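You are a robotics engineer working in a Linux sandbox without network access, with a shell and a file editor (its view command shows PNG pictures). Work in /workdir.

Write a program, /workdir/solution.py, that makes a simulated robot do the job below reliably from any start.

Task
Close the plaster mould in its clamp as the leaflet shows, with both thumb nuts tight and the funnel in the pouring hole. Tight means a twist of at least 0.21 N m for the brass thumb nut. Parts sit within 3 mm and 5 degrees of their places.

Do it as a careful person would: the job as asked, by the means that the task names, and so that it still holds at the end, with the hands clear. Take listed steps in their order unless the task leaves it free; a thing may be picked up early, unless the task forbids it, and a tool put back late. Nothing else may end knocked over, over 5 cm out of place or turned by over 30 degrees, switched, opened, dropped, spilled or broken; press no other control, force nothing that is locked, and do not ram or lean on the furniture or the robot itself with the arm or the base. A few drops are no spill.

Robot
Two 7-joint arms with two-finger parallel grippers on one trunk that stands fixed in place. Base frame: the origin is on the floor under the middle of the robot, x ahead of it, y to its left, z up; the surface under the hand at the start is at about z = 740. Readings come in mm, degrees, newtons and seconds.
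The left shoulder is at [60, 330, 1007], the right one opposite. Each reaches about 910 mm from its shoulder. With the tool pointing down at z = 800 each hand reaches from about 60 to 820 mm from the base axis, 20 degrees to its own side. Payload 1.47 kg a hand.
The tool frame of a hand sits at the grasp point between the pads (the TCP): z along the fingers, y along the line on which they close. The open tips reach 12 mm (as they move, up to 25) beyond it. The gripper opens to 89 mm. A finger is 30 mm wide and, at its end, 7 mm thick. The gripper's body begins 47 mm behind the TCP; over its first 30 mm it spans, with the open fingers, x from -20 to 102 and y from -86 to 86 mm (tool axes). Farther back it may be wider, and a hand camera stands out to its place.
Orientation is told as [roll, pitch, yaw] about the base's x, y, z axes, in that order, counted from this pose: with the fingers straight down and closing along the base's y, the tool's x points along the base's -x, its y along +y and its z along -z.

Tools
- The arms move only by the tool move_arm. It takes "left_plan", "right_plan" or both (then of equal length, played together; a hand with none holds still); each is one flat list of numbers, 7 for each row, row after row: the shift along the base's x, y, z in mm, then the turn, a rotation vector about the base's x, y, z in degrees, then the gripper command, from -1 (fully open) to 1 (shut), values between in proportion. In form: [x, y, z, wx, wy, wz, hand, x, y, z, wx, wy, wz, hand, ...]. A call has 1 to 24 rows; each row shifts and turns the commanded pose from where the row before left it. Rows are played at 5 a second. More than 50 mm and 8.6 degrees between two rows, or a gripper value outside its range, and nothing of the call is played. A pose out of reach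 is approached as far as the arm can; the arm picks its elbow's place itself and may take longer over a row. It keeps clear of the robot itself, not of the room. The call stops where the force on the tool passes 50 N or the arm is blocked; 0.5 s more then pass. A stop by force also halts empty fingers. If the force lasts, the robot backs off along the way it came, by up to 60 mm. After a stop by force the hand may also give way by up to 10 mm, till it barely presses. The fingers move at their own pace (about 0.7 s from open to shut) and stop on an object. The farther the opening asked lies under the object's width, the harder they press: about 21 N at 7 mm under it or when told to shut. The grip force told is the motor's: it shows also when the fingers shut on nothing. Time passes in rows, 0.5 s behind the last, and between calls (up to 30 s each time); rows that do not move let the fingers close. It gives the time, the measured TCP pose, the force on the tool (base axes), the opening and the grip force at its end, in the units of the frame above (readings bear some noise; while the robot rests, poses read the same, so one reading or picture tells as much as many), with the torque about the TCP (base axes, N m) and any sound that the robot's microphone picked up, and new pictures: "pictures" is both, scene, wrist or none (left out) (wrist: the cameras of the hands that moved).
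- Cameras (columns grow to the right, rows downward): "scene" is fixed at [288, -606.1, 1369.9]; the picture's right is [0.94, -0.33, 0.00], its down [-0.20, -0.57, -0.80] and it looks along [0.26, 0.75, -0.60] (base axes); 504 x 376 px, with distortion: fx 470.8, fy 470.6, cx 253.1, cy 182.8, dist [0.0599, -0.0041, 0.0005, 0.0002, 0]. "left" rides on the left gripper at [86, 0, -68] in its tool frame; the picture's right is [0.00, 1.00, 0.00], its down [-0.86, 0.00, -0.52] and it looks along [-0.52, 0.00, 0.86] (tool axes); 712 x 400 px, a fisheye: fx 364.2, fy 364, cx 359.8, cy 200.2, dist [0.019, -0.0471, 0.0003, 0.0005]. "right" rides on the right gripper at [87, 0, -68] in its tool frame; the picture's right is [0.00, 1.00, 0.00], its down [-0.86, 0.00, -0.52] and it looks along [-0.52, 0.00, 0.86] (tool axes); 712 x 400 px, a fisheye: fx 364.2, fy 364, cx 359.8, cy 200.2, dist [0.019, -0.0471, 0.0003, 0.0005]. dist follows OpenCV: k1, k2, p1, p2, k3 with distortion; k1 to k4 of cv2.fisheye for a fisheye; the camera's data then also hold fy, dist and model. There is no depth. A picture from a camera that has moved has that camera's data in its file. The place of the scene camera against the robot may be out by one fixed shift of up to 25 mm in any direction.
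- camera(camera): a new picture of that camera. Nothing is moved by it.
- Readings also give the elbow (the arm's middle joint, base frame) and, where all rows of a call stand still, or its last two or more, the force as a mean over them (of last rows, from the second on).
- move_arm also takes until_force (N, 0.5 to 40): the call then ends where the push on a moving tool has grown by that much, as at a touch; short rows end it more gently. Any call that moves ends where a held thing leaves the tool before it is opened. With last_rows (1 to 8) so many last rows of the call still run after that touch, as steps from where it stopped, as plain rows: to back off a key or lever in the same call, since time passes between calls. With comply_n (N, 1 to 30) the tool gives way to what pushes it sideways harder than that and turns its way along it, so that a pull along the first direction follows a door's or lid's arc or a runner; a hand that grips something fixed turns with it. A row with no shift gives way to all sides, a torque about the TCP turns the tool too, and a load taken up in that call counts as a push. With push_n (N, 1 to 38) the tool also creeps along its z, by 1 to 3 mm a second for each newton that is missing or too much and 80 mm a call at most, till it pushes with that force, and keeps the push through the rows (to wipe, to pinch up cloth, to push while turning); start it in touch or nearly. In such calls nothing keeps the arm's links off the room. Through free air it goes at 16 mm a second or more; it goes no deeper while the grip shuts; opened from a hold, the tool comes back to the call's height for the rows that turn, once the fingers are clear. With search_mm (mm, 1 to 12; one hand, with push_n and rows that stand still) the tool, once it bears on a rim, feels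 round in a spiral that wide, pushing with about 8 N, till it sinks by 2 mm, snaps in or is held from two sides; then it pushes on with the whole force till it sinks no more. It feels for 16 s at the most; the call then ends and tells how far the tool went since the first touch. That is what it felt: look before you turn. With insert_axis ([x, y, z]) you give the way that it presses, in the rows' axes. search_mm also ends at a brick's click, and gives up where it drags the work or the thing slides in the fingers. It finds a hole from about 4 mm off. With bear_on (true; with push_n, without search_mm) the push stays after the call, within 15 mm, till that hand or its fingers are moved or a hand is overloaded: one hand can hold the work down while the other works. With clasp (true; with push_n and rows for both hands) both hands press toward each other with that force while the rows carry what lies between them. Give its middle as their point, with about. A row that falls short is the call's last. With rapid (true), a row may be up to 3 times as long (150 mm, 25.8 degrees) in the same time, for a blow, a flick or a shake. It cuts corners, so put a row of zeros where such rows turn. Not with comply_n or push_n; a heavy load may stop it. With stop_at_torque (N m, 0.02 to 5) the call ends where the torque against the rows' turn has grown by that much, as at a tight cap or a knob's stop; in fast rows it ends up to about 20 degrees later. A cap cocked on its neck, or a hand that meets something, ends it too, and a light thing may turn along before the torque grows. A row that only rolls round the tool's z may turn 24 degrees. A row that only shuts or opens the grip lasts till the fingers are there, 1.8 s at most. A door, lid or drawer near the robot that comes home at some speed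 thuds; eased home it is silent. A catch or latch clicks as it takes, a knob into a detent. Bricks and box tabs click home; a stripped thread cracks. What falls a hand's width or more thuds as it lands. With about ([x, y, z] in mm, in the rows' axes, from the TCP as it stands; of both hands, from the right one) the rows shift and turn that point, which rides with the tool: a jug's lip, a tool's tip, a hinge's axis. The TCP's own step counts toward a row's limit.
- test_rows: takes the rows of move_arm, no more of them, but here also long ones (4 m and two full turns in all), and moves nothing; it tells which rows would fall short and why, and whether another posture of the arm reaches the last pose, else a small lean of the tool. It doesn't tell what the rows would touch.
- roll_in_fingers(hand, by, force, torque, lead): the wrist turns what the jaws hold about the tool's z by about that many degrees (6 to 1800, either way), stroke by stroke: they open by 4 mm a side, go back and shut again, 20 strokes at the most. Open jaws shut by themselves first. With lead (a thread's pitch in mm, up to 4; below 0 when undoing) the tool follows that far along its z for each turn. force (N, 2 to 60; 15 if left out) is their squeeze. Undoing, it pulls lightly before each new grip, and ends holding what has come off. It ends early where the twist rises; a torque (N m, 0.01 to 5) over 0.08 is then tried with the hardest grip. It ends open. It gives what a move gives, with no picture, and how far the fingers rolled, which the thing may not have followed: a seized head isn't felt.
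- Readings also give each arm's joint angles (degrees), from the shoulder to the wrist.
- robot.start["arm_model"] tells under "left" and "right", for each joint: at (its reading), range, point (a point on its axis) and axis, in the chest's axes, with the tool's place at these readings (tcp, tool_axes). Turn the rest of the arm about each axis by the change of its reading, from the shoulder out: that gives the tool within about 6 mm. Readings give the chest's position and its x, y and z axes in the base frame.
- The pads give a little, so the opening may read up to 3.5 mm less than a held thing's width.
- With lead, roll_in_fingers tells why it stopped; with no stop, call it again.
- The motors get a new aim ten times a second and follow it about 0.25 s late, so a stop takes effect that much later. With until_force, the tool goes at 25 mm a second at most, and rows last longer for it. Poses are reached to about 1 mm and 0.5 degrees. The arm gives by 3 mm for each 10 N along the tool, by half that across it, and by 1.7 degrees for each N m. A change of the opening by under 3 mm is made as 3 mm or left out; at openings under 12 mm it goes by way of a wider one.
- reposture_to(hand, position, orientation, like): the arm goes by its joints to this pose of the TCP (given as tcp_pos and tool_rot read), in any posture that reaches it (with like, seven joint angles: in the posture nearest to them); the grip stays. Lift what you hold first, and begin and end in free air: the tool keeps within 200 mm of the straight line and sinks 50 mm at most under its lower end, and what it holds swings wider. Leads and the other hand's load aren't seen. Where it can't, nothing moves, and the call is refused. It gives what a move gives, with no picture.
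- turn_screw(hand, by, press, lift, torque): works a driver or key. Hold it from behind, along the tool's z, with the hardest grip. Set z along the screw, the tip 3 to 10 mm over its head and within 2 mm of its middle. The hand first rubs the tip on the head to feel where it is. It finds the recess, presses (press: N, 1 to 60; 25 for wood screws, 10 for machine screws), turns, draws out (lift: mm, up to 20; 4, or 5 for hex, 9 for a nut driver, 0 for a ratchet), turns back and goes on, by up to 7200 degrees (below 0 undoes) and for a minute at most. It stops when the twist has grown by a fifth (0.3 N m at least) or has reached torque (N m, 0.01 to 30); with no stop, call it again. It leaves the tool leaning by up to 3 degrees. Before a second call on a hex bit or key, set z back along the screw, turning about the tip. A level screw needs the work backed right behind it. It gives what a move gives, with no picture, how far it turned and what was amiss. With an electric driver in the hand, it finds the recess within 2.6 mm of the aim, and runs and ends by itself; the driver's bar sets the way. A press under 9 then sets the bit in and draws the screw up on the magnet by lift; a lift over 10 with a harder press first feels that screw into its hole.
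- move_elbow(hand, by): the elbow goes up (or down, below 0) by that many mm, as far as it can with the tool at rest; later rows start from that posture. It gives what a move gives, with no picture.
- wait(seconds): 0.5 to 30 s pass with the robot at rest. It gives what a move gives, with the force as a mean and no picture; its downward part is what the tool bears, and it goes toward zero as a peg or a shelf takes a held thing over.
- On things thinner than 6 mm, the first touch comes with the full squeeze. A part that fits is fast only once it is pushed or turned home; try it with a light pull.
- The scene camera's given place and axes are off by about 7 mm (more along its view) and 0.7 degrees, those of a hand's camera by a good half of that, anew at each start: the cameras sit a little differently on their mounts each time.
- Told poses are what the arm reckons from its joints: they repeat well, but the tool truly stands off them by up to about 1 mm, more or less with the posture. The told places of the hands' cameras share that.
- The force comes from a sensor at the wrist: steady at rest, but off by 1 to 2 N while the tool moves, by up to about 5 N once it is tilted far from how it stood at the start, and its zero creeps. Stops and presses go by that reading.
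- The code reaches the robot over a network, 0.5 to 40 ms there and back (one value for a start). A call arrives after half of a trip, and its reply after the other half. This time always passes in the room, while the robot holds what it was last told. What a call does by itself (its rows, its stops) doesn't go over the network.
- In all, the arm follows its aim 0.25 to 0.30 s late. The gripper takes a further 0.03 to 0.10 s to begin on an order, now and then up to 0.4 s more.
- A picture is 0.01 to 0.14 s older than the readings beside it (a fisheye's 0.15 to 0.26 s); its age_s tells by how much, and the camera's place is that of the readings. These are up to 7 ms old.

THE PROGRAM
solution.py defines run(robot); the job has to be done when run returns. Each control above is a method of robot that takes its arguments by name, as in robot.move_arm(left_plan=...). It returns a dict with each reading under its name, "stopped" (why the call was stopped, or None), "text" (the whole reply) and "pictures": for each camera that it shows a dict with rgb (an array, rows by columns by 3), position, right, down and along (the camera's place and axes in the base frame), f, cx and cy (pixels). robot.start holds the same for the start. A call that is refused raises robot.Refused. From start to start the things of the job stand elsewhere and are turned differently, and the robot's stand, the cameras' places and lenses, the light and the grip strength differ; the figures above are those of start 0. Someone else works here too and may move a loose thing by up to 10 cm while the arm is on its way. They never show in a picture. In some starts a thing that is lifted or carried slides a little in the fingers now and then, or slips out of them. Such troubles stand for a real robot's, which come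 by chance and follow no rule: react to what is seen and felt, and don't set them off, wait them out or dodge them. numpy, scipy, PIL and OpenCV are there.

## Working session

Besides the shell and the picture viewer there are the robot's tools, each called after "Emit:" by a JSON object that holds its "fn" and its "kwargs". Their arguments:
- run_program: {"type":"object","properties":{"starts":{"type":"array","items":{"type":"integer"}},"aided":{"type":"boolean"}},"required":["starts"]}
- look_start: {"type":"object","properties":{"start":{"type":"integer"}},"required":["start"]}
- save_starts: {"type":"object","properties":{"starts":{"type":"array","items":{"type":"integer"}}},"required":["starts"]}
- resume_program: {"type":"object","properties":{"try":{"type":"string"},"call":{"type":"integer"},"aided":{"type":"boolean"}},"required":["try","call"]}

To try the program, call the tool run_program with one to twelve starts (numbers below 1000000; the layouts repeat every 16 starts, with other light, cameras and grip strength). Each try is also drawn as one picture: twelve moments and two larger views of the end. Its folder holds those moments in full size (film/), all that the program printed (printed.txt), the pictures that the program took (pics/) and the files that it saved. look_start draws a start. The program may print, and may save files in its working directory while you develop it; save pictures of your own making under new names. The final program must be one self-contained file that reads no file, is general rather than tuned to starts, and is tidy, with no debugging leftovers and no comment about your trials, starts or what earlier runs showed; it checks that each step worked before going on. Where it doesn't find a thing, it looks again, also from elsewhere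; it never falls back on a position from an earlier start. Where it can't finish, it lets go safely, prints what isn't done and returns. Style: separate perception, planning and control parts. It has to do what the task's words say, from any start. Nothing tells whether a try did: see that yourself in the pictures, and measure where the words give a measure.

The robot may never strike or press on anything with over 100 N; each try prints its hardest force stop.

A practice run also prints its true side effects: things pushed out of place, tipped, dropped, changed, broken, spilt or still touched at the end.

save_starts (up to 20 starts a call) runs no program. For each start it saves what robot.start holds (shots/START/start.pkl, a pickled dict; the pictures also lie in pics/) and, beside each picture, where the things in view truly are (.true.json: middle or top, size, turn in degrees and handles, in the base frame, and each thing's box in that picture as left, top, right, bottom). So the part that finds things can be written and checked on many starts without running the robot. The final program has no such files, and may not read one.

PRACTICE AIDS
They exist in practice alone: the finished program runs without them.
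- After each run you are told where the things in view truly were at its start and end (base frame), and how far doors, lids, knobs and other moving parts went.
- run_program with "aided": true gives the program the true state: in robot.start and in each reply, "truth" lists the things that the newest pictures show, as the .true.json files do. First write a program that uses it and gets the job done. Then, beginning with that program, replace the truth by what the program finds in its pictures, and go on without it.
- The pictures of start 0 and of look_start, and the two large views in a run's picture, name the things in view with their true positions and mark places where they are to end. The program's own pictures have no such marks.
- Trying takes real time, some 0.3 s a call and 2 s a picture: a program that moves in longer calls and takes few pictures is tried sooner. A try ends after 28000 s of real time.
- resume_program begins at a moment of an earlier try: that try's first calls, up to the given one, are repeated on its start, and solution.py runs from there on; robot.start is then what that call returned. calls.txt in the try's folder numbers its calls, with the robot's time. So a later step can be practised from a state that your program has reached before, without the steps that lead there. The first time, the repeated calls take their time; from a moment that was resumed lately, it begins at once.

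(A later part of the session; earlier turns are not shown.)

```bash
cd /workdir/dev; wc -l *.py; cat mk.sh; cat p0_head.py p1_parts.py
```

```text
   40 cam.py
   25 col.py
   11 e1.py
   25 e2.py
   32 e3.py
   34 e4.py
   24 geo2.py
   16 geo3.py
   45 geo4.py
   59 geo_fit.py
   34 kin.py
  106 p0_head.py
  193 p1_parts.py
  445 p2_percep.py
  293 p3_plan.py
  146 p4_ctrl.py
  158 p5_job.py
   18 t_base.py
    9 t_dbg.py
   20 t_det.py
   20 t_plan.py
    6 t_scene.py
   33 tlib.py
   10 tools_truth.py
   63 x_dbg.py
   14 x_noise.py
   28 x_probe.py
   37 x_survey.py
   25 x_try1.py
   40 xlib.py
 2009 total
#!/bin/bash
cd /workdir/dev; cat p0_head.py p1_parts.py p2_percep.py p3_plan.py p4_ctrl.py p5_job.py "$@" > ../solution.py; python3 -m py_compile ../solution.py && wc -l ../solution.py
"""Close the plaster mould in its clamp, step by step as the leaflet shows.

Lengths are in mm, angles in degrees and poses are 4 x 4 matrices in the base frame.
The file has four parts: geometry, perception, planning and control.
"""
import copy
import functools
import itertools
from dataclasses import dataclass

import cv2
import numpy as np
from scipy import ndimage
from scipy.spatial.transform import Rotation

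# ======================================================================================
# Geometry
# ======================================================================================

X, Y, Z = np.eye(3)
TOOL_DOWN = np.diag([-1.0, 1.0, -1.0, 1.0])


def shift(x=0.0, y=0.0, z=0.0):
    pose = np.eye(4)
    pose[:3, 3] = x, y, z
    return pose


def turn(axis, degrees=1.0):
    pose = np.eye(4)
    pose[:3, :3] = cv2.Rodrigues(np.radians(np.asarray(axis, float) * degrees))[0]
    return pose


def nudge(step):
    """The pose for a shift (first three numbers) and a rotation vector (last three)."""
    return shift(*step[:3]) @ turn(step[3:])


def inverse(pose):
    result = np.eye(4)
    result[:3, :3] = pose[:3, :3].T
    result[:3, 3] = -pose[:3, :3].T @ pose[:3, 3]
    return result


def apply(pose, points):
    return np.asarray(points, float) @ pose[:3, :3].T + pose[:3, 3]


def offset(start, goal):
    """Shift and rotation vector, in base axes, that lead from one pose to another."""
    rotation = Rotation.from_matrix(goal[:3, :3] @ start[:3, :3].T)
    return np.r_[goal[:3, 3] - start[:3, 3], rotation.as_rotvec(degrees=True)]


def placed(pose, position):
    result = pose.copy()
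    result[:3, 3] = position
    return result


def moved(pose, step):
    """The opposite of `offset`: a pose shifted, and turned about its own origin, in base axes."""
    return placed(turn(step[3:]) @ pose, pose[:3, 3] + step[:3])


def unit(vectors):
    return vectors / (np.linalg.norm(vectors, axis=-1, keepdims=True) + 1e-12)


def heading(pose):
    return np.degrees(np.arctan2(pose[1, 0], pose[0, 0]))


def angle_between(a, b):
    return np.degrees(np.arccos(np.clip(unit(a) @ unit(b), -1.0, 1.0)))


def ring(radius, z, count=36, x=0.0):
    angles = np.arange(count) * 2 * np.pi / count
    return np.c_[x + radius * np.cos(angles), radius * np.sin(angles), np.full(count, z)]


def rectangle(length, width, z):
    return np.array([[length, width, 0], [-length, width, 0], [-length, -width, 0], [length, -width, 0]]) / 2 + z * Z


def corners(low, high):
    return np.array(list(itertools.product(*zip(low, high))), float)


def along_loop(loop, spacing, margin=0.0):
    """Evenly spaced points on a closed polygon, each with the direction of its side."""
    sides = np.roll(loop, -1, axis=0) - loop
    lengths = np.linalg.norm(sides, axis=1)
    ends = np.cumsum(lengths)
    count = max(8, int(ends[-1] / spacing))
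    marks = (np.arange(count) + 0.5) * ends[-1] / count
    side = np.searchsorted(ends, marks)
    into = marks - (ends - lengths)[side]
    keep = (into >= margin) & (lengths[side] - into >= margin)
    directions = unit(sides)[side]
    return (loop[side] + directions * into[:, None])[keep], directions[keep]


# ---- The parts. Each has its origin in the middle of its underside, z up as in the leaflet.

LUMINANCE = (0.33, 0.34, 0.33)


def outline(vertices, eye):
    """The vertices on a convex solid's silhouette, anticlockwise as the eye sees them."""
    sight = unit(vertices.mean(axis=0) - eye)
    across = unit(np.cross(sight, np.eye(3)[np.argmin(np.abs(sight))]))
    rays = vertices - eye
    flat = np.c_[rays @ across, rays @ np.cross(across, sight)] / (rays @ sight)[:, None]
    return vertices[cv2.convexHull(np.float32(flat * 1000), returnPoints=False)[:, 0]]


def edge_set(points, directions, tint, drop=0.0):
    """Rows of point, direction, colour weights and height of the wall below the edge.

    Under the colour weights the picture is brighter on the left of the direction.
    """
    return np.c_[points, directions, np.tile([*tint, drop], (len(points), 1))]


def lying(shape, tilt):
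    """The pose of a part that is tilted about its y axis and touches the ground."""
    return shift(z=-apply(turn(Y, tilt), np.vstack(shape.solids))[:, 2].min()) @ turn(Y, tilt)


class Slab:
    """A flat block with round holes along its middle, given as (x, radius)."""

    turned = False

    def __init__(self, name, colour, tint, size, holes=(), cavity=None):
        self.name, self.colour = name, colour
        self.length, self.width, self.height = size
        self.solids = [corners((-self.length / 2, -self.width / 2, 0), (self.length / 2, self.width / 2, self.height))]
        self.rests = [np.eye(4)]
        self.rim = edge_set(*along_loop(rectangle(*size), 2.5, 2.0), tint, self.height)
        loops = [along_loop(ring(radius, self.height, x=x)[::-1], 1.5) for x, radius in holes]
        loops += [along_loop(rectangle(*cavity, self.height)[::-1], 3.0, 2.0)] if cavity else []
        self.marks = [edge_set(*loop, tint) for loop in loops]

    def edges(self, eye):
        return np.vstack([self.rim, *self.marks])

    def squeezed(self, opening):
        """The shape between shut fingers; the mould's halves are soft and get narrower."""
        shape = copy.copy(self)
        scale = np.ones(self.rim.shape[1])
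        scale[1] = opening / self.width if self in (BLUE, PINK) else 1.0
        shape.rim, shape.marks = self.rim * scale, [mark * scale for mark in self.marks]
        return shape


class Plate(Slab):
    """The clamp's base: a plate with two black fences and two studs."""

    def __init__(self):
        super().__init__("clamp base", "light", LUMINANCE, (170.0, 100.0, 12.0))
        self.rim[:, 2] -= 1.0  # the plate's edge is rounded
        self.rim[:, 9] = 0.0
        fence = np.array([[24.5, 31.6], [48.6, 31.6], [48.6, -31.6], [24.5, -31.6],
                          [24.5, -28.0], [45.0, -28.0], [45.0, 28.0], [24.5, 28.0]])
        loops = [np.c_[side * fence, np.full(8, self.height)] for side in (1, -1)]
        self.fences = np.vstack([edge_set(*along_loop(loop, 2.5, 2.5), LUMINANCE) for loop in loops])
        for side in (1, -1):
            self.solids.append(np.vstack([ring(4.0, z, 12, side * STUD_X) for z in (0, STUD_TOP)]))
            self.solids.append(corners((side * 45, -32, 0), (side * 49, 32, 17)))
            self.solids += [corners((side * 24, y * 28, 0), (side * 49, y * 32, 17)) for y in (1, -1)]

    def edges(self, eye):
        fences = self.fences.copy()
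        far_side = np.sum(np.cross(Z, fences[:, 3:6]) * (eye - fences[:, :3]), axis=1) < 0
        fences[far_side, 2] += FENCE_HEIGHT
        return np.vstack([self.rim, fences])


class Turned:
    """A round part made of convex pieces, each a list of (z, radius), with circles on its top."""

    turned = True

    def __init__(self, name, colour, tint, pieces, circles, tilts):
        self.name, self.colour, self.tint = name, colour, tint
        self.solids = [np.vstack([ring(radius, z) for z, radius in piece]) for piece in pieces]
        vertices = np.vstack(self.solids)
        self.width, self.height = 2 * vertices[:, 0].max(), vertices[:, 2].max()
        self.length = self.width
        self.circles = circles
        self.rests = [lying(self, tilt) for tilt in tilts]

    def squeezed(self, opening):
        return self

    def edges(self, eye):
        loops = [outline(solid, eye) for solid in self.solids]
        sets = []
        for loop in loops:
            points, directions = along_loop(loop, 1.2)
            free = np.ones(len(points), bool)
            for other in loops:
                if other is not loop:
                    walls = unit(np.cross(np.roll(other, -1, axis=0) - eye, other - eye))
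                    free &= ((points - eye) @ walls.T).min(axis=1) < -1.0
            sets.append(edge_set(points[free], directions[free], self.tint))
        if eye[2] > self.height + 15:
            for radius, sense in self.circles:
                points, directions = along_loop(ring(radius, self.height)[::sense], 1.2)
                near = np.sum(unit(points * (1, 1, 0)) * unit(eye - points), axis=1) > 0.3
                keep = near | (sense < 0)
                sets.append(edge_set(points[keep], directions[keep], LUMINANCE))
        return np.vstack(sets)


STUD_X, STUD_TOP, FENCE_HEIGHT = 64.0, 68.0, 4.0
PIN_X, PIN_DEPTH = 33.0, 14.0
WOOD, BRASS = (0.6, 0.6, -1.0), (0.55, 0.55, -1.0)

BASE = Plate()
BLUE = Slab("blue half", "blue", (-1.0, 0.2, 1.0), (88.0, 54.0, 18.0), [(-PIN_X, 5.2), (PIN_X, 5.2)], (43.8, 35.8))
PINK = Slab("pink half", "pink", (1.4, -1.0, 0.0), (88.0, 54.0, 18.0), [(-PIN_X, 5.5), (0, 7.0), (PIN_X, 5.5)])
BAR = Slab("clamp bar", "warm", WOOD, (160.0, 40.0, 10.0), [(-STUD_X, 4.8), (0, 7.0), (STUD_X, 4.8)])
HOLDER = Slab("pin holder", "warm", WOOD, (160.0, 48.0, 21.0))
PIN = Turned("guide pin", "warm", BRASS, [[(0, 3.8), (3, 5.0), (25, 5.0), (28, 3.8)]], [], (0, 90))
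NUT = Turned("thumb nut", "warm", BRASS, [[(4.5, 14.8), (15, 14.8)], [(0, 9.0), (4.5, 9.0)]],
             [(4.1, -1), (14.8, 1)], (0, 90, 180))
FUNNEL = Turned("funnel", "yellow", BRASS, [[(14.5, 9.0), (30, 21.0), (41, 21.0)], [(0, 6.0), (14.5, 6.0)]],
                [], (0, 63, 180))


@dataclass(eq=False)
class Slot:
    """Where a part belongs, in the frame of the clamp's base."""

    shape: object
    x: float
    z: float
    entry: float
    guide: object = BASE

    @property
    def pose(self):
        return shift(self.x, 0, self.z)


# The leaflet's steps. `entry` is the height over its seat at which a part engages, and `guide`
# is the part that it engages with.
STEPS = [[Slot(BLUE, 0, 12, FENCE_HEIGHT)],
         [Slot(PIN, x, 30 - PIN_DEPTH, PIN_DEPTH, BLUE) for x in (-PIN_X, PIN_X)],
         [Slot(PINK, 0, 30, PIN.height - PIN_DEPTH, BLUE)],
         [Slot(BAR, 0, 48, STUD_TOP - 48)],
         [Slot(NUT, x, 58, STUD_TOP - 58) for x in (-STUD_X, STUD_X)],
         [Slot(FUNNEL, 0, 43.5, 14.5, BAR)]]


@dataclass(eq=False)
class Thing:
    """A part where it was last seen."""

    shape: object
    pose: np.ndarray

    def solids(self):
        return [apply(self.pose, solid) for solid in self.shape.solids]

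    def middle(self):
        return apply(self.pose, self.shape.height / 2 * Z)


# ---- The gripper, in its tool frame.

FINGER_HALF_WIDTH = 15.0


def tip_reach(opening):
    """How far the fingertips lie beyond the TCP; they swing on 55 mm links."""
    return np.sqrt(55.0 ** 2 - (opening / 2 - 9.0) ** 2) - 29.2


def finger_boxes(opening):
    """Boxes (low corner, high corner) around both fingers and their links."""
    tip, inner = tip_reach(opening), opening / 2
    layers = [(0, 18, inner, 8), (18, 36, inner, 13), (36, 50, inner, 22), (50, 73, 0, inner + 38)]
    return [((-FINGER_HALF_WIDTH, min(side * y, side * (y + thick)), tip - far),
             (FINGER_HALF_WIDTH, max(side * y, side * (y + thick)), tip - near))
            for side in (1, -1) for near, far, y, thick in layers]


BODY_BOXES = [((-22, -55, -77), (40, 55, -47)), ((40, -25, -100), (104, 25, -47)),
              ((-45, -55, -150), (70, 55, -77)), ((-85, -30, -170), (-45, 30, -100)),
              ((-55, -55, -290), (55, 55, -150))]
```

```bash
cd /workdir/dev; cat p2_percep.py
```

```text
# ======================================================================================
# Perception
# ======================================================================================

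TABLE = 740.0
MAT_COLOUR = np.float32([0.93, 1.0, 1.07])


def told_pose(picture):
    pose = shift(*picture["position"])
    pose[:3, :3] = Rotation.from_matrix(np.array([picture[axis] for axis in ("right", "down", "along")]).T).as_matrix()
    return pose


class Camera:
    """A hand camera: its lens, its told mount, and the corrections that calibration finds."""

    def __init__(self, picture, tool):
        self.focal = np.array([picture["f"], picture.get("fy", picture["f"])])
        self.centre = np.array([picture["cx"], picture["cy"]])
        self.distortion = np.array(picture["dist"][:4], float)
        self.mount = inverse(tool) @ told_pose(picture)
        self.correction = np.eye(4)
        self.gains = np.ones(3, np.float32)

    def project(self, points):
        """Pixels of points given in the camera's own axes."""
        radius = np.hypot(points[..., 0], points[..., 1]) + 1e-9
        angle = np.minimum(np.arctan2(radius, points[..., 2]), 1.3)
        bent = angle * np.polyval(np.r_[self.distortion[::-1], 1.0], angle ** 2)
        return points[..., :2] * (bent / radius)[..., None] * self.focal + self.centre

    def balance(self, rgb):
        """Take the colour cast from a picture that shows mostly mat."""
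        rows, columns = rgb.shape[:2]
        middle = cv2.blur(np.float32(rgb), (5, 5))[:rows * 6 // 10, columns // 5:-columns // 5].reshape(-1, 3)
        cast = np.median(middle / (middle[:, 1:2] + 1e-3), axis=0)
        self.gains = np.float32(MAT_COLOUR / cast)


class View:
    """One picture of a hand camera."""

    def __init__(self, camera, picture, opening, datum):
        self.camera, self.opening = camera, opening
        self.told = shift(z=datum) @ told_pose(picture)
        self.image = np.float32(picture["rgb"]) * camera.gains

    @property
    def tool(self):
        return self.told @ inverse(self.camera.mount)

    @property
    def pose(self):
        return self.told @ self.camera.correction

    @property
    def eye(self):
        return self.pose[:3, 3]

    def project(self, points):
        return self.camera.project(apply(inverse(self.pose), points))

    def contains(self, pixels, margin=4):
        rows, columns = self.image.shape[:2]
        inside = np.all((pixels >= margin) & (pixels < (columns - margin, rows - margin)), axis=-1)
        return inside & (np.linalg.norm((pixels - self.camera.centre) / self.camera.focal, axis=-1) < 0.97)

    def sample(self, pixels, image=None, mode=cv2.INTER_LINEAR):
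        return cv2.remap(self.image if image is None else image, np.float32(pixels), None, mode)

    def hides(self, points, others=()):
        """Which points lie behind the fingers or behind the given things."""
        boxes = [(self.tool, low, high) for low, high in finger_boxes(self.opening + 1.5)]
        boxes += [(thing.pose, solid.min(axis=0) - 0.7, solid.max(axis=0) + 0.7)
                  for thing in others for solid in thing.shape.solids]
        hidden = np.zeros(len(points), bool)
        for pose, low, high in boxes:
            eye = apply(inverse(pose), self.eye)
            rays = apply(inverse(pose), points) - eye + 1e-9
            first, second = (np.array(low) - eye) / rays, (np.array(high) - eye) / rays
            enter, leave = np.minimum(first, second).max(axis=1), np.maximum(first, second).min(axis=1)
            hidden |= (enter < leave) & (enter < 0.985) & (leave > 0)
        return hidden

    def cover(self, solids, margin):
        """Mask of the pixels that convex solids take up, grown by a margin in pixels."""
        mask = np.zeros(self.image.shape[:2], np.uint8)
        for solid in solids:
            loop = outline(solid, self.eye)
            fine = np.linspace(loop, np.roll(loop, -1, axis=0), 6, endpoint=False, axis=1).reshape(-1, 3)
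            cv2.fillPoly(mask, [np.int32(self.project(fine).round())], 1)
        return cv2.dilate(mask, disc(margin)) > 0

    def finger_cover(self):
        return self.cover([apply(self.tool, corners(*box)) for box in finger_boxes(self.opening)], 12)


def disc(radius):
    return cv2.getStructuringElement(cv2.MORPH_ELLIPSE, (2 * int(radius) + 1,) * 2)


# ---- Fitting a part's edges to pictures


@dataclass
class Trace:
    """Edge points of a part, and where one picture shows them."""

    points: np.ndarray
    pixels: np.ndarray
    normals: np.ndarray
    found: np.ndarray

    def misses(self, camera, relative):
        return np.sum((camera.project(apply(relative, self.points)) - self.pixels) * self.normals, axis=1)


def trace_edges(view, shape, relative, reach, others):
    """Search across each visible edge, `reach` pixels each way; `relative` is the pose in the camera."""
    edges = shape.edges(inverse(relative)[:3, 3])
    points = edges[:, :3]
    pixels, ahead, foot = (view.camera.project(apply(relative, at)) for at in
                           (points, points + 0.1 * edges[:, 3:6], points - edges[:, 9:] * Z))
    along = unit(ahead - pixels)
    normals = np.c_[-along[:, 1], along[:, 0]]
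    wall = np.sum((foot - pixels) * normals, axis=1)
    keep = view.contains(pixels) & ~((wall > 0.5) & (wall < 4.0))
    keep &= ~view.hides(apply(view.pose @ relative, points), others)
    if not keep.any():
        return Trace(points[keep], pixels[keep], normals[keep], keep[keep])
    edges, pixels, along, normals = edges[keep], pixels[keep], along[keep], normals[keep]

    steps = np.arange(-reach - 2.5, reach + 2.6, 0.5)
    across = pixels[:, None] + normals[:, None] * steps[:, None]
    colours = sum(view.sample(across + side * along[:, None], mode=cv2.INTER_CUBIC) for side in (-1, 0, 1)) / 3
    fall = -2 * ndimage.gaussian_filter1d(np.einsum("nsc,nc->ns", colours, edges[:, 6:9]), 1.6, axis=1, order=1)
    peaks = (fall[:, 1:-1] >= fall[:, :-2]) & (fall[:, 1:-1] > fall[:, 2:]) & (np.abs(steps[1:-1]) <= reach)
    merit = np.where(peaks, fall[:, 1:-1] * (1 - 0.4 * (steps[1:-1] / reach) ** 2), 0)
    rows, best = np.arange(len(edges)), merit.argmax(axis=1) + 1
    before, peak, after = (fall[rows, best + k] for k in (-1, 0, 1))
    place = steps[best] + np.clip(0.25 * (before - after) / np.minimum(before - 2 * peak + after, -1e-6), -0.5, 0.5)
    return Trace(edges[:, :3], pixels + normals * place[:, None], normals, merit.max(axis=1) > 4.0)


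def solve_edges(shape, views, relative, slack, reaches, others=(), tolerance=1.0):
    """Find the numbers for which `relative(numbers, view)` lays the part's edges on the pictures.

    `slack` is each number's expected size. Returns them, the share of the visible edge
    points that the pictures confirm, and how many these are.
    """
    slack = np.asarray(slack, float)
    free = np.flatnonzero(slack)
    numbers = np.zeros(len(slack))
    for reach in reaches:
        traces = [trace_edges(view, shape, relative(numbers, view), reach, others) for view in views]
        found = np.concatenate([trace.found for trace in traces])
        if found.sum() < 10:
            return numbers, 0.0, 0

        def misses(at):
            return np.concatenate([trace.misses(view.camera, relative(at, view)) for trace, view in zip(traces, views)])

        miss = misses(numbers)
        slopes = np.stack([(misses(numbers + 0.01 * np.eye(len(slack))[k]) - miss) / 0.01 for k in free], axis=1)
        step = np.zeros(len(free))
        for spread in np.array([0.6, 0.4, 0.3, 0.2, 0.2]) * reach:
            weights = found / (1 + ((miss + slopes @ step) / spread) ** 2) ** 2
            normal = slopes.T @ (slopes * weights[:, None]) + np.diag(slack[free] ** -2.0)
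            step = -np.linalg.solve(normal, slopes.T @ (weights * miss) + numbers[free] / slack[free] ** 2)
        numbers[free] += step
    confirmed = found & (np.abs(misses(numbers)) < tolerance)
    return numbers, confirmed.mean(), int(confirmed.sum())


@dataclass
class Fit:
    pose: np.ndarray
    support: float
    count: int

    def good(self, support=0.6):
        return self.support >= support and self.count >= 20


def fit_pose(shape, pose, views, slack, reaches=(8, 5, 3, 2, 2), others=(), axes=None, tolerance=1.0):
    """Refine a pose; `slack` is in the given axes (the base's by default) about the part's middle."""
    frame = placed(np.eye(4) if axes is None else axes, apply(pose, shape.height / 2 * Z))
    local = inverse(frame) @ pose
    sights = {view: inverse(view.pose) @ frame for view in views}
    numbers, support, count = solve_edges(shape, views, lambda at, view: sights[view] @ nudge(at) @ local,
                                          slack, reaches, others, tolerance)
    return Fit(frame @ nudge(numbers) @ local, support, count)


def fit_resting(thing, views, height_slack=0.0, **options):
    """Refine the place of a thing that rests on something level."""
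    spins = not thing.shape.turned or abs(thing.pose[2, 2]) < 0.99
    return fit_pose(thing.shape, thing.pose, views, (10, 10, height_slack, 0, 0, 10 * spins), **options)


def calibrate(camera, views, base):
    """Correct a camera's mount from pictures of the base, whose height has to be known."""
    starts = {view: inverse(view.pose) @ base.pose for view in views}
    numbers, support, count = solve_edges(
        BASE, views, lambda at, view: inverse(nudge(at[:6])) @ starts[view] @ nudge(at[6:]),
        (8, 8, 8, 1, 1, 1, 10, 10, 0, 0.02, 0.02, 5), (24, 16, 10, 6, 4, 2, 2), tolerance=1.5)
    fit = Fit(base.pose @ nudge(numbers[6:]), support, count)
    if fit.good():
        camera.correction = camera.correction @ nudge(numbers[:6])
    return fit


def centre_on_fingers(view):
    """Shift a camera's correction so that the shut fingertips, seen against the plate, lie on the tool's axis."""
    across, back = np.meshgrid(np.arange(-12, 12.01, 0.05), np.arange(2, 7))
    points = np.dstack([np.full(across.shape, FINGER_HALF_WIDTH), across, tip_reach(0) - back])
    profile = view.sample(view.project(apply(view.tool, points)), mode=cv2.INTER_CUBIC).mean(axis=(0, 2))
    slope = ndimage.gaussian_filter1d(profile, 5, order=1)
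    error = (across[0, slope.argmin()] + across[0, slope.argmax()]) / 2
    if abs(error) < 1.5:
        view.camera.correction = inverse(view.told) @ shift(*-error * view.tool[:3, 1]) @ view.pose
    print("finger centre", error, across[0, slope.argmin()], across[0, slope.argmax()])


# ---- Finding things on the table

CELL = 1.5
AREA_LOW, AREA_HIGH = np.array([240.0, -480.0]), np.array([930.0, 480.0])
GRID = np.stack(np.meshgrid(*(np.arange(low, high, CELL) for low, high in zip(AREA_LOW, AREA_HIGH)),
                            indexing="ij"), axis=-1)


def cells_of(points):
    """Fractional (row, column) on the table's grid."""
    return (points[..., :2] - AREA_LOW) / CELL


def paint(grid, cells, value):
    """Fill the convex hull of the given (row, column) points."""
    hull = cv2.convexHull(np.int32(cells[:, ::-1] * 16))
    cv2.fillConvexPoly(grid, hull, value, shift=4)
    return grid


def colour_evidence(image):
    """For each colour class, how much each pixel looks like it: from -1 to 1."""
    red, green, blue = cv2.split(cv2.GaussianBlur(image, (0, 0), 0.8))
    total = red + green + blue + 30
    warmth, blueness = (green - blue) / total, (blue - red) / total
    grey = cv2.morphologyEx(green, cv2.MORPH_OPEN, disc(2))
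    mat = np.percentile(grey[:len(grey) * 6 // 10], 40)
    evidence = {"warm": (warmth - 0.04) / 0.025,
                "yellow": (warmth - 0.11) / 0.04,
                "blue": (blueness - 0.13) / 0.05,
                "pink": ((red - green) / total - 2 * np.maximum(warmth, 0) - 0.03) / 0.025}
    coloured = np.clip(np.max(list(evidence.values()), axis=0), -1, 1)
    evidence["light"] = 2 * np.log2((grey + 1) / (mat + 1)) - 1.1 - (coloured + 1)
    evidence["any"] = np.maximum(coloured, np.minimum(evidence["light"], (0.03 - blueness) / 0.015))
    return {name: np.float32(np.clip(value, -1, 1)) for name, value in evidence.items()}


class Survey:
    """Pictures of the table from several places, laid out on a level plane just above it."""

    level = TABLE + 9

    def __init__(self, views):
        self.views = views
        self.layers, self.sees = [], []
        plane = np.dstack([GRID, np.full(GRID.shape[:2], self.level)])
        for view in views:
            pixels = view.project(plane)
            sees = view.contains(pixels) & (view.sample(pixels, np.float32(view.finger_cover())) == 0)
            sees &= np.linalg.norm(plane - view.eye, axis=-1) < 2.0 * (view.eye[2] - self.level)
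            self.sees.append(sees)
            self.layers.append({name: view.sample(pixels, value) * sees
                                for name, value in colour_evidence(view.image).items()})
        self.coverage = np.float32(np.sum(self.sees, axis=0))

    def shadow(self, solid, view):
        """Where a solid's vertices fall on the plane, as one view sees them."""
        rays = solid - view.eye
        return cells_of(view.eye + rays * ((self.level - view.eye[2]) / rays[:, 2:]))

    def mean(self, colour):
        return sum(layer[colour] for layer in self.layers) / np.maximum(self.coverage, 1)

    def explain(self, thing):
        """Leave the pixels that show this thing out of further searches."""
        for view, layer in zip(self.views, self.layers):
            mask = np.zeros(GRID.shape[:2], np.uint8)
            for solid in thing.solids():
                paint(mask, self.shadow(solid, view), 1)
            mask = cv2.dilate(mask, disc(2)) > 0
            for evidence in layer.values():
                evidence[mask] = np.minimum(evidence[mask], 0)

    def watchers(self, point):
        row, column = np.clip(cells_of(point).astype(int), 0, np.array(GRID.shape[:2]) - 1)
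        return [k for k, sees in enumerate(self.sees) if sees[row, column]]

    def match(self, shape, pose, span):
        """Slide a pose by up to `span` cells to where the part's shadows best match its colour."""
        middle = apply(pose, shape.height / 2 * Z)
        centre = cells_of(middle).round().astype(int)
        half = int((np.hypot(shape.length, shape.width) / 2 + shape.height + 8) / CELL)
        solids = Thing(shape, pose).solids()[:None if shape.turned else 1]
        watchers = self.watchers(middle)
        score = np.zeros((2 * span + 1,) * 2, np.float32)
        for k in watchers:
            inside = np.zeros((2 * half + 1,) * 2, np.uint8)
            for solid in solids:
                paint(inside, self.shadow(solid, self.views[k]) - centre + half, 1)
            around = cv2.dilate(inside, disc(4)) - cv2.dilate(inside, disc(1))
            kernel = np.float32(inside / max(inside.sum(), 1) - around / max(around.sum(), 1))
            window = cv2.getRectSubPix(self.layers[k][shape.colour], (2 * (half + span) + 1,) * 2,
                                       (float(centre[1]), float(centre[0])))
            score += cv2.matchTemplate(window, kernel, cv2.TM_CCORR)
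        best = np.array(np.unravel_index(score.argmax(), score.shape))
        return score.max() / max(2 * len(watchers), 1), shift(*(best - span) * CELL) @ pose

    def seeds(self, shape):
        """Middles of the tiles that hold enough of the part's colour, and the span to search."""
        span = 14 if shape.turned else 28
        coloured = np.float32(self.mean(shape.colour) > 0.3)
        size = max(3, int(0.5 * shape.width / CELL))
        solid = cv2.blur(coloured, (size, size)) > 0.6
        tiles = np.unique(np.argwhere(solid) // (2 * span), axis=0)
        return AREA_LOW + (2 * tiles + 1) * span * CELL, span

    def candidates(self, shape, rest):
        """Likely poses of a part in one way of resting, the best first."""
        upright = shape.turned and abs(rest[2, 2]) > 0.99
        yaws = [0] if upright else np.arange(0, 360 if shape is FUNNEL else 180, 15 if shape.turned else 10)
        rest = shift(*-apply(rest, shape.height / 2 * Z)[:2]) @ rest
        seeds, span = self.seeds(shape)
        found = []
        for seed in seeds:
            score, pose = max((self.match(shape, shift(*seed, TABLE) @ turn(Z, yaw) @ rest, span)
                               for yaw in yaws), key=lambda item: item[0])
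            if score > 0.3:
                found.append((score, pose))
        return sorted(found, key=lambda item: -item[0])

    def confirm(self, shape, pose, others):
        """Fit a candidate's edges in the nearest views and rate it from 0 to 1."""
        middle = apply(pose, shape.height / 2 * Z)
        views = sorted((self.views[k] for k in self.watchers(middle)), key=lambda v: np.linalg.norm(v.eye - middle))
        if not views:
            return 0.0, pose
        reaches = (4, 3, 2) if shape.turned else (14, 10, 6, 4, 3)
        fit = fit_resting(Thing(shape, pose), views[:5], reaches=reaches, others=others, tolerance=1.8)
        return np.sqrt(fit.support * max(self.match(shape, fit.pose, 0)[0], 0)), fit.pose

    def find(self, shape, others=(), least=0.52):
        """The best instance of a part among the pixels not yet explained, or None."""
        best, thing = least, None
        for rest in shape.rests:
            for _, pose in self.candidates(shape, rest)[:4]:
                rating, pose = self.confirm(shape, pose, others)
                if rating > best:
                    best, thing = rating, Thing(shape, pose)
            if best > 0.9:
                break
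        self.rating = best
        return thing

    def clutter(self):
        """Heights above the table of whatever is left unexplained; unseen ground counts as taken."""
        votes = sum(np.float32(layer["any"] > 0) for layer in self.layers)
        taken = cv2.morphologyEx(np.uint8((votes >= 0.75 * self.coverage) & (votes > 0)), cv2.MORPH_OPEN, disc(2))
        labels, count = ndimage.label(ndimage.binary_fill_holes(taken))
        light = self.mean("light") > 0
        heights = np.float32(self.coverage == 0) * 20
        for label in range(1, count + 1):
            patch = labels == label
            inward = cv2.distanceTransform(np.uint8(patch | (self.coverage == 0)), cv2.DIST_L2, 3) * CELL
            leaning_card = patch.sum() * CELL ** 2 > 8000 and light[patch].mean() > 0.5
            heights[patch] = np.minimum(1.6 * inward[patch] + (12 if leaning_card else 70), 280 if leaning_card else 150)
        return heights



def refind(thing, view, others):
    """Search for a thing around its last place, and fit it there."""
    survey = Survey([view])
    for other in others:
        survey.explain(other)
    _, pose = survey.match(thing.shape, thing.pose, 10)
    return fit_resting(Thing(thing.shape, pose), [view], 0.0 if thing.shape.turned else 1.5, others=others, tolerance=1.5)


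class Scene:
    """What is known of the table: the base, the parts fitted to it, loose parts and clutter."""

    def __init__(self):
        self.base = None
        self.fitted = {}
        self.loose = []
        self.clutter = None

    def riders(self):
        return [Thing(slot.shape, self.base.pose @ pose) for slot, pose in self.fitted.items()]

    def things(self, without=None):
        return [thing for thing in (self.base, *self.riders(), *self.loose) if thing is not without]

    def seat(self, slot):
        """Where a part has to go, given how its guide really lies."""
        for other, pose in self.fitted.items():
            if other.shape is slot.guide:
                return self.base.pose @ pose @ inverse(other.pose) @ slot.pose
        return self.base.pose @ slot.pose

    def refit(self, view, guide=None, held=()):
        """Refine the poses of the base and of one fitted part from a close view; returns whether both were seen."""
        riders = self.riders()
        fit = fit_resting(self.base, [view], 1.5, others=[*riders, *held, *self.loose], tolerance=1.5)
        if not fit.good(0.7):
            return False
        self.base.pose = fit.pose
        riders = self.riders()
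        for slot, rider in zip(self.fitted, riders):
            if slot.shape is guide:
                above = [other for other in riders if other.pose[2, 3] > rider.pose[2, 3] + 1]
                fit = fit_resting(rider, [view], others=[*above, *held], reaches=(5, 3, 2, 2), tolerance=1.5)
                if not fit.good():
                    return False
                self.fitted[slot] = inverse(self.base.pose) @ fit.pose
        return True

    def update(self, survey):
        """Take the loose parts and the clutter from a survey, with the base's pose known."""
        self.loose = []
        for thing in self.things():
            survey.explain(thing)
        wanted = [slot.shape for step in STEPS for slot in step if slot not in self.fitted] + [HOLDER]
        for shape in sorted(wanted, key=lambda shape: (shape.turned, shape is HOLDER, -shape.width)):
            thing = survey.find(shape, self.things())
            if thing:
                self.loose.append(thing)
                survey.explain(thing)
        self.clutter = survey.clutter()
```

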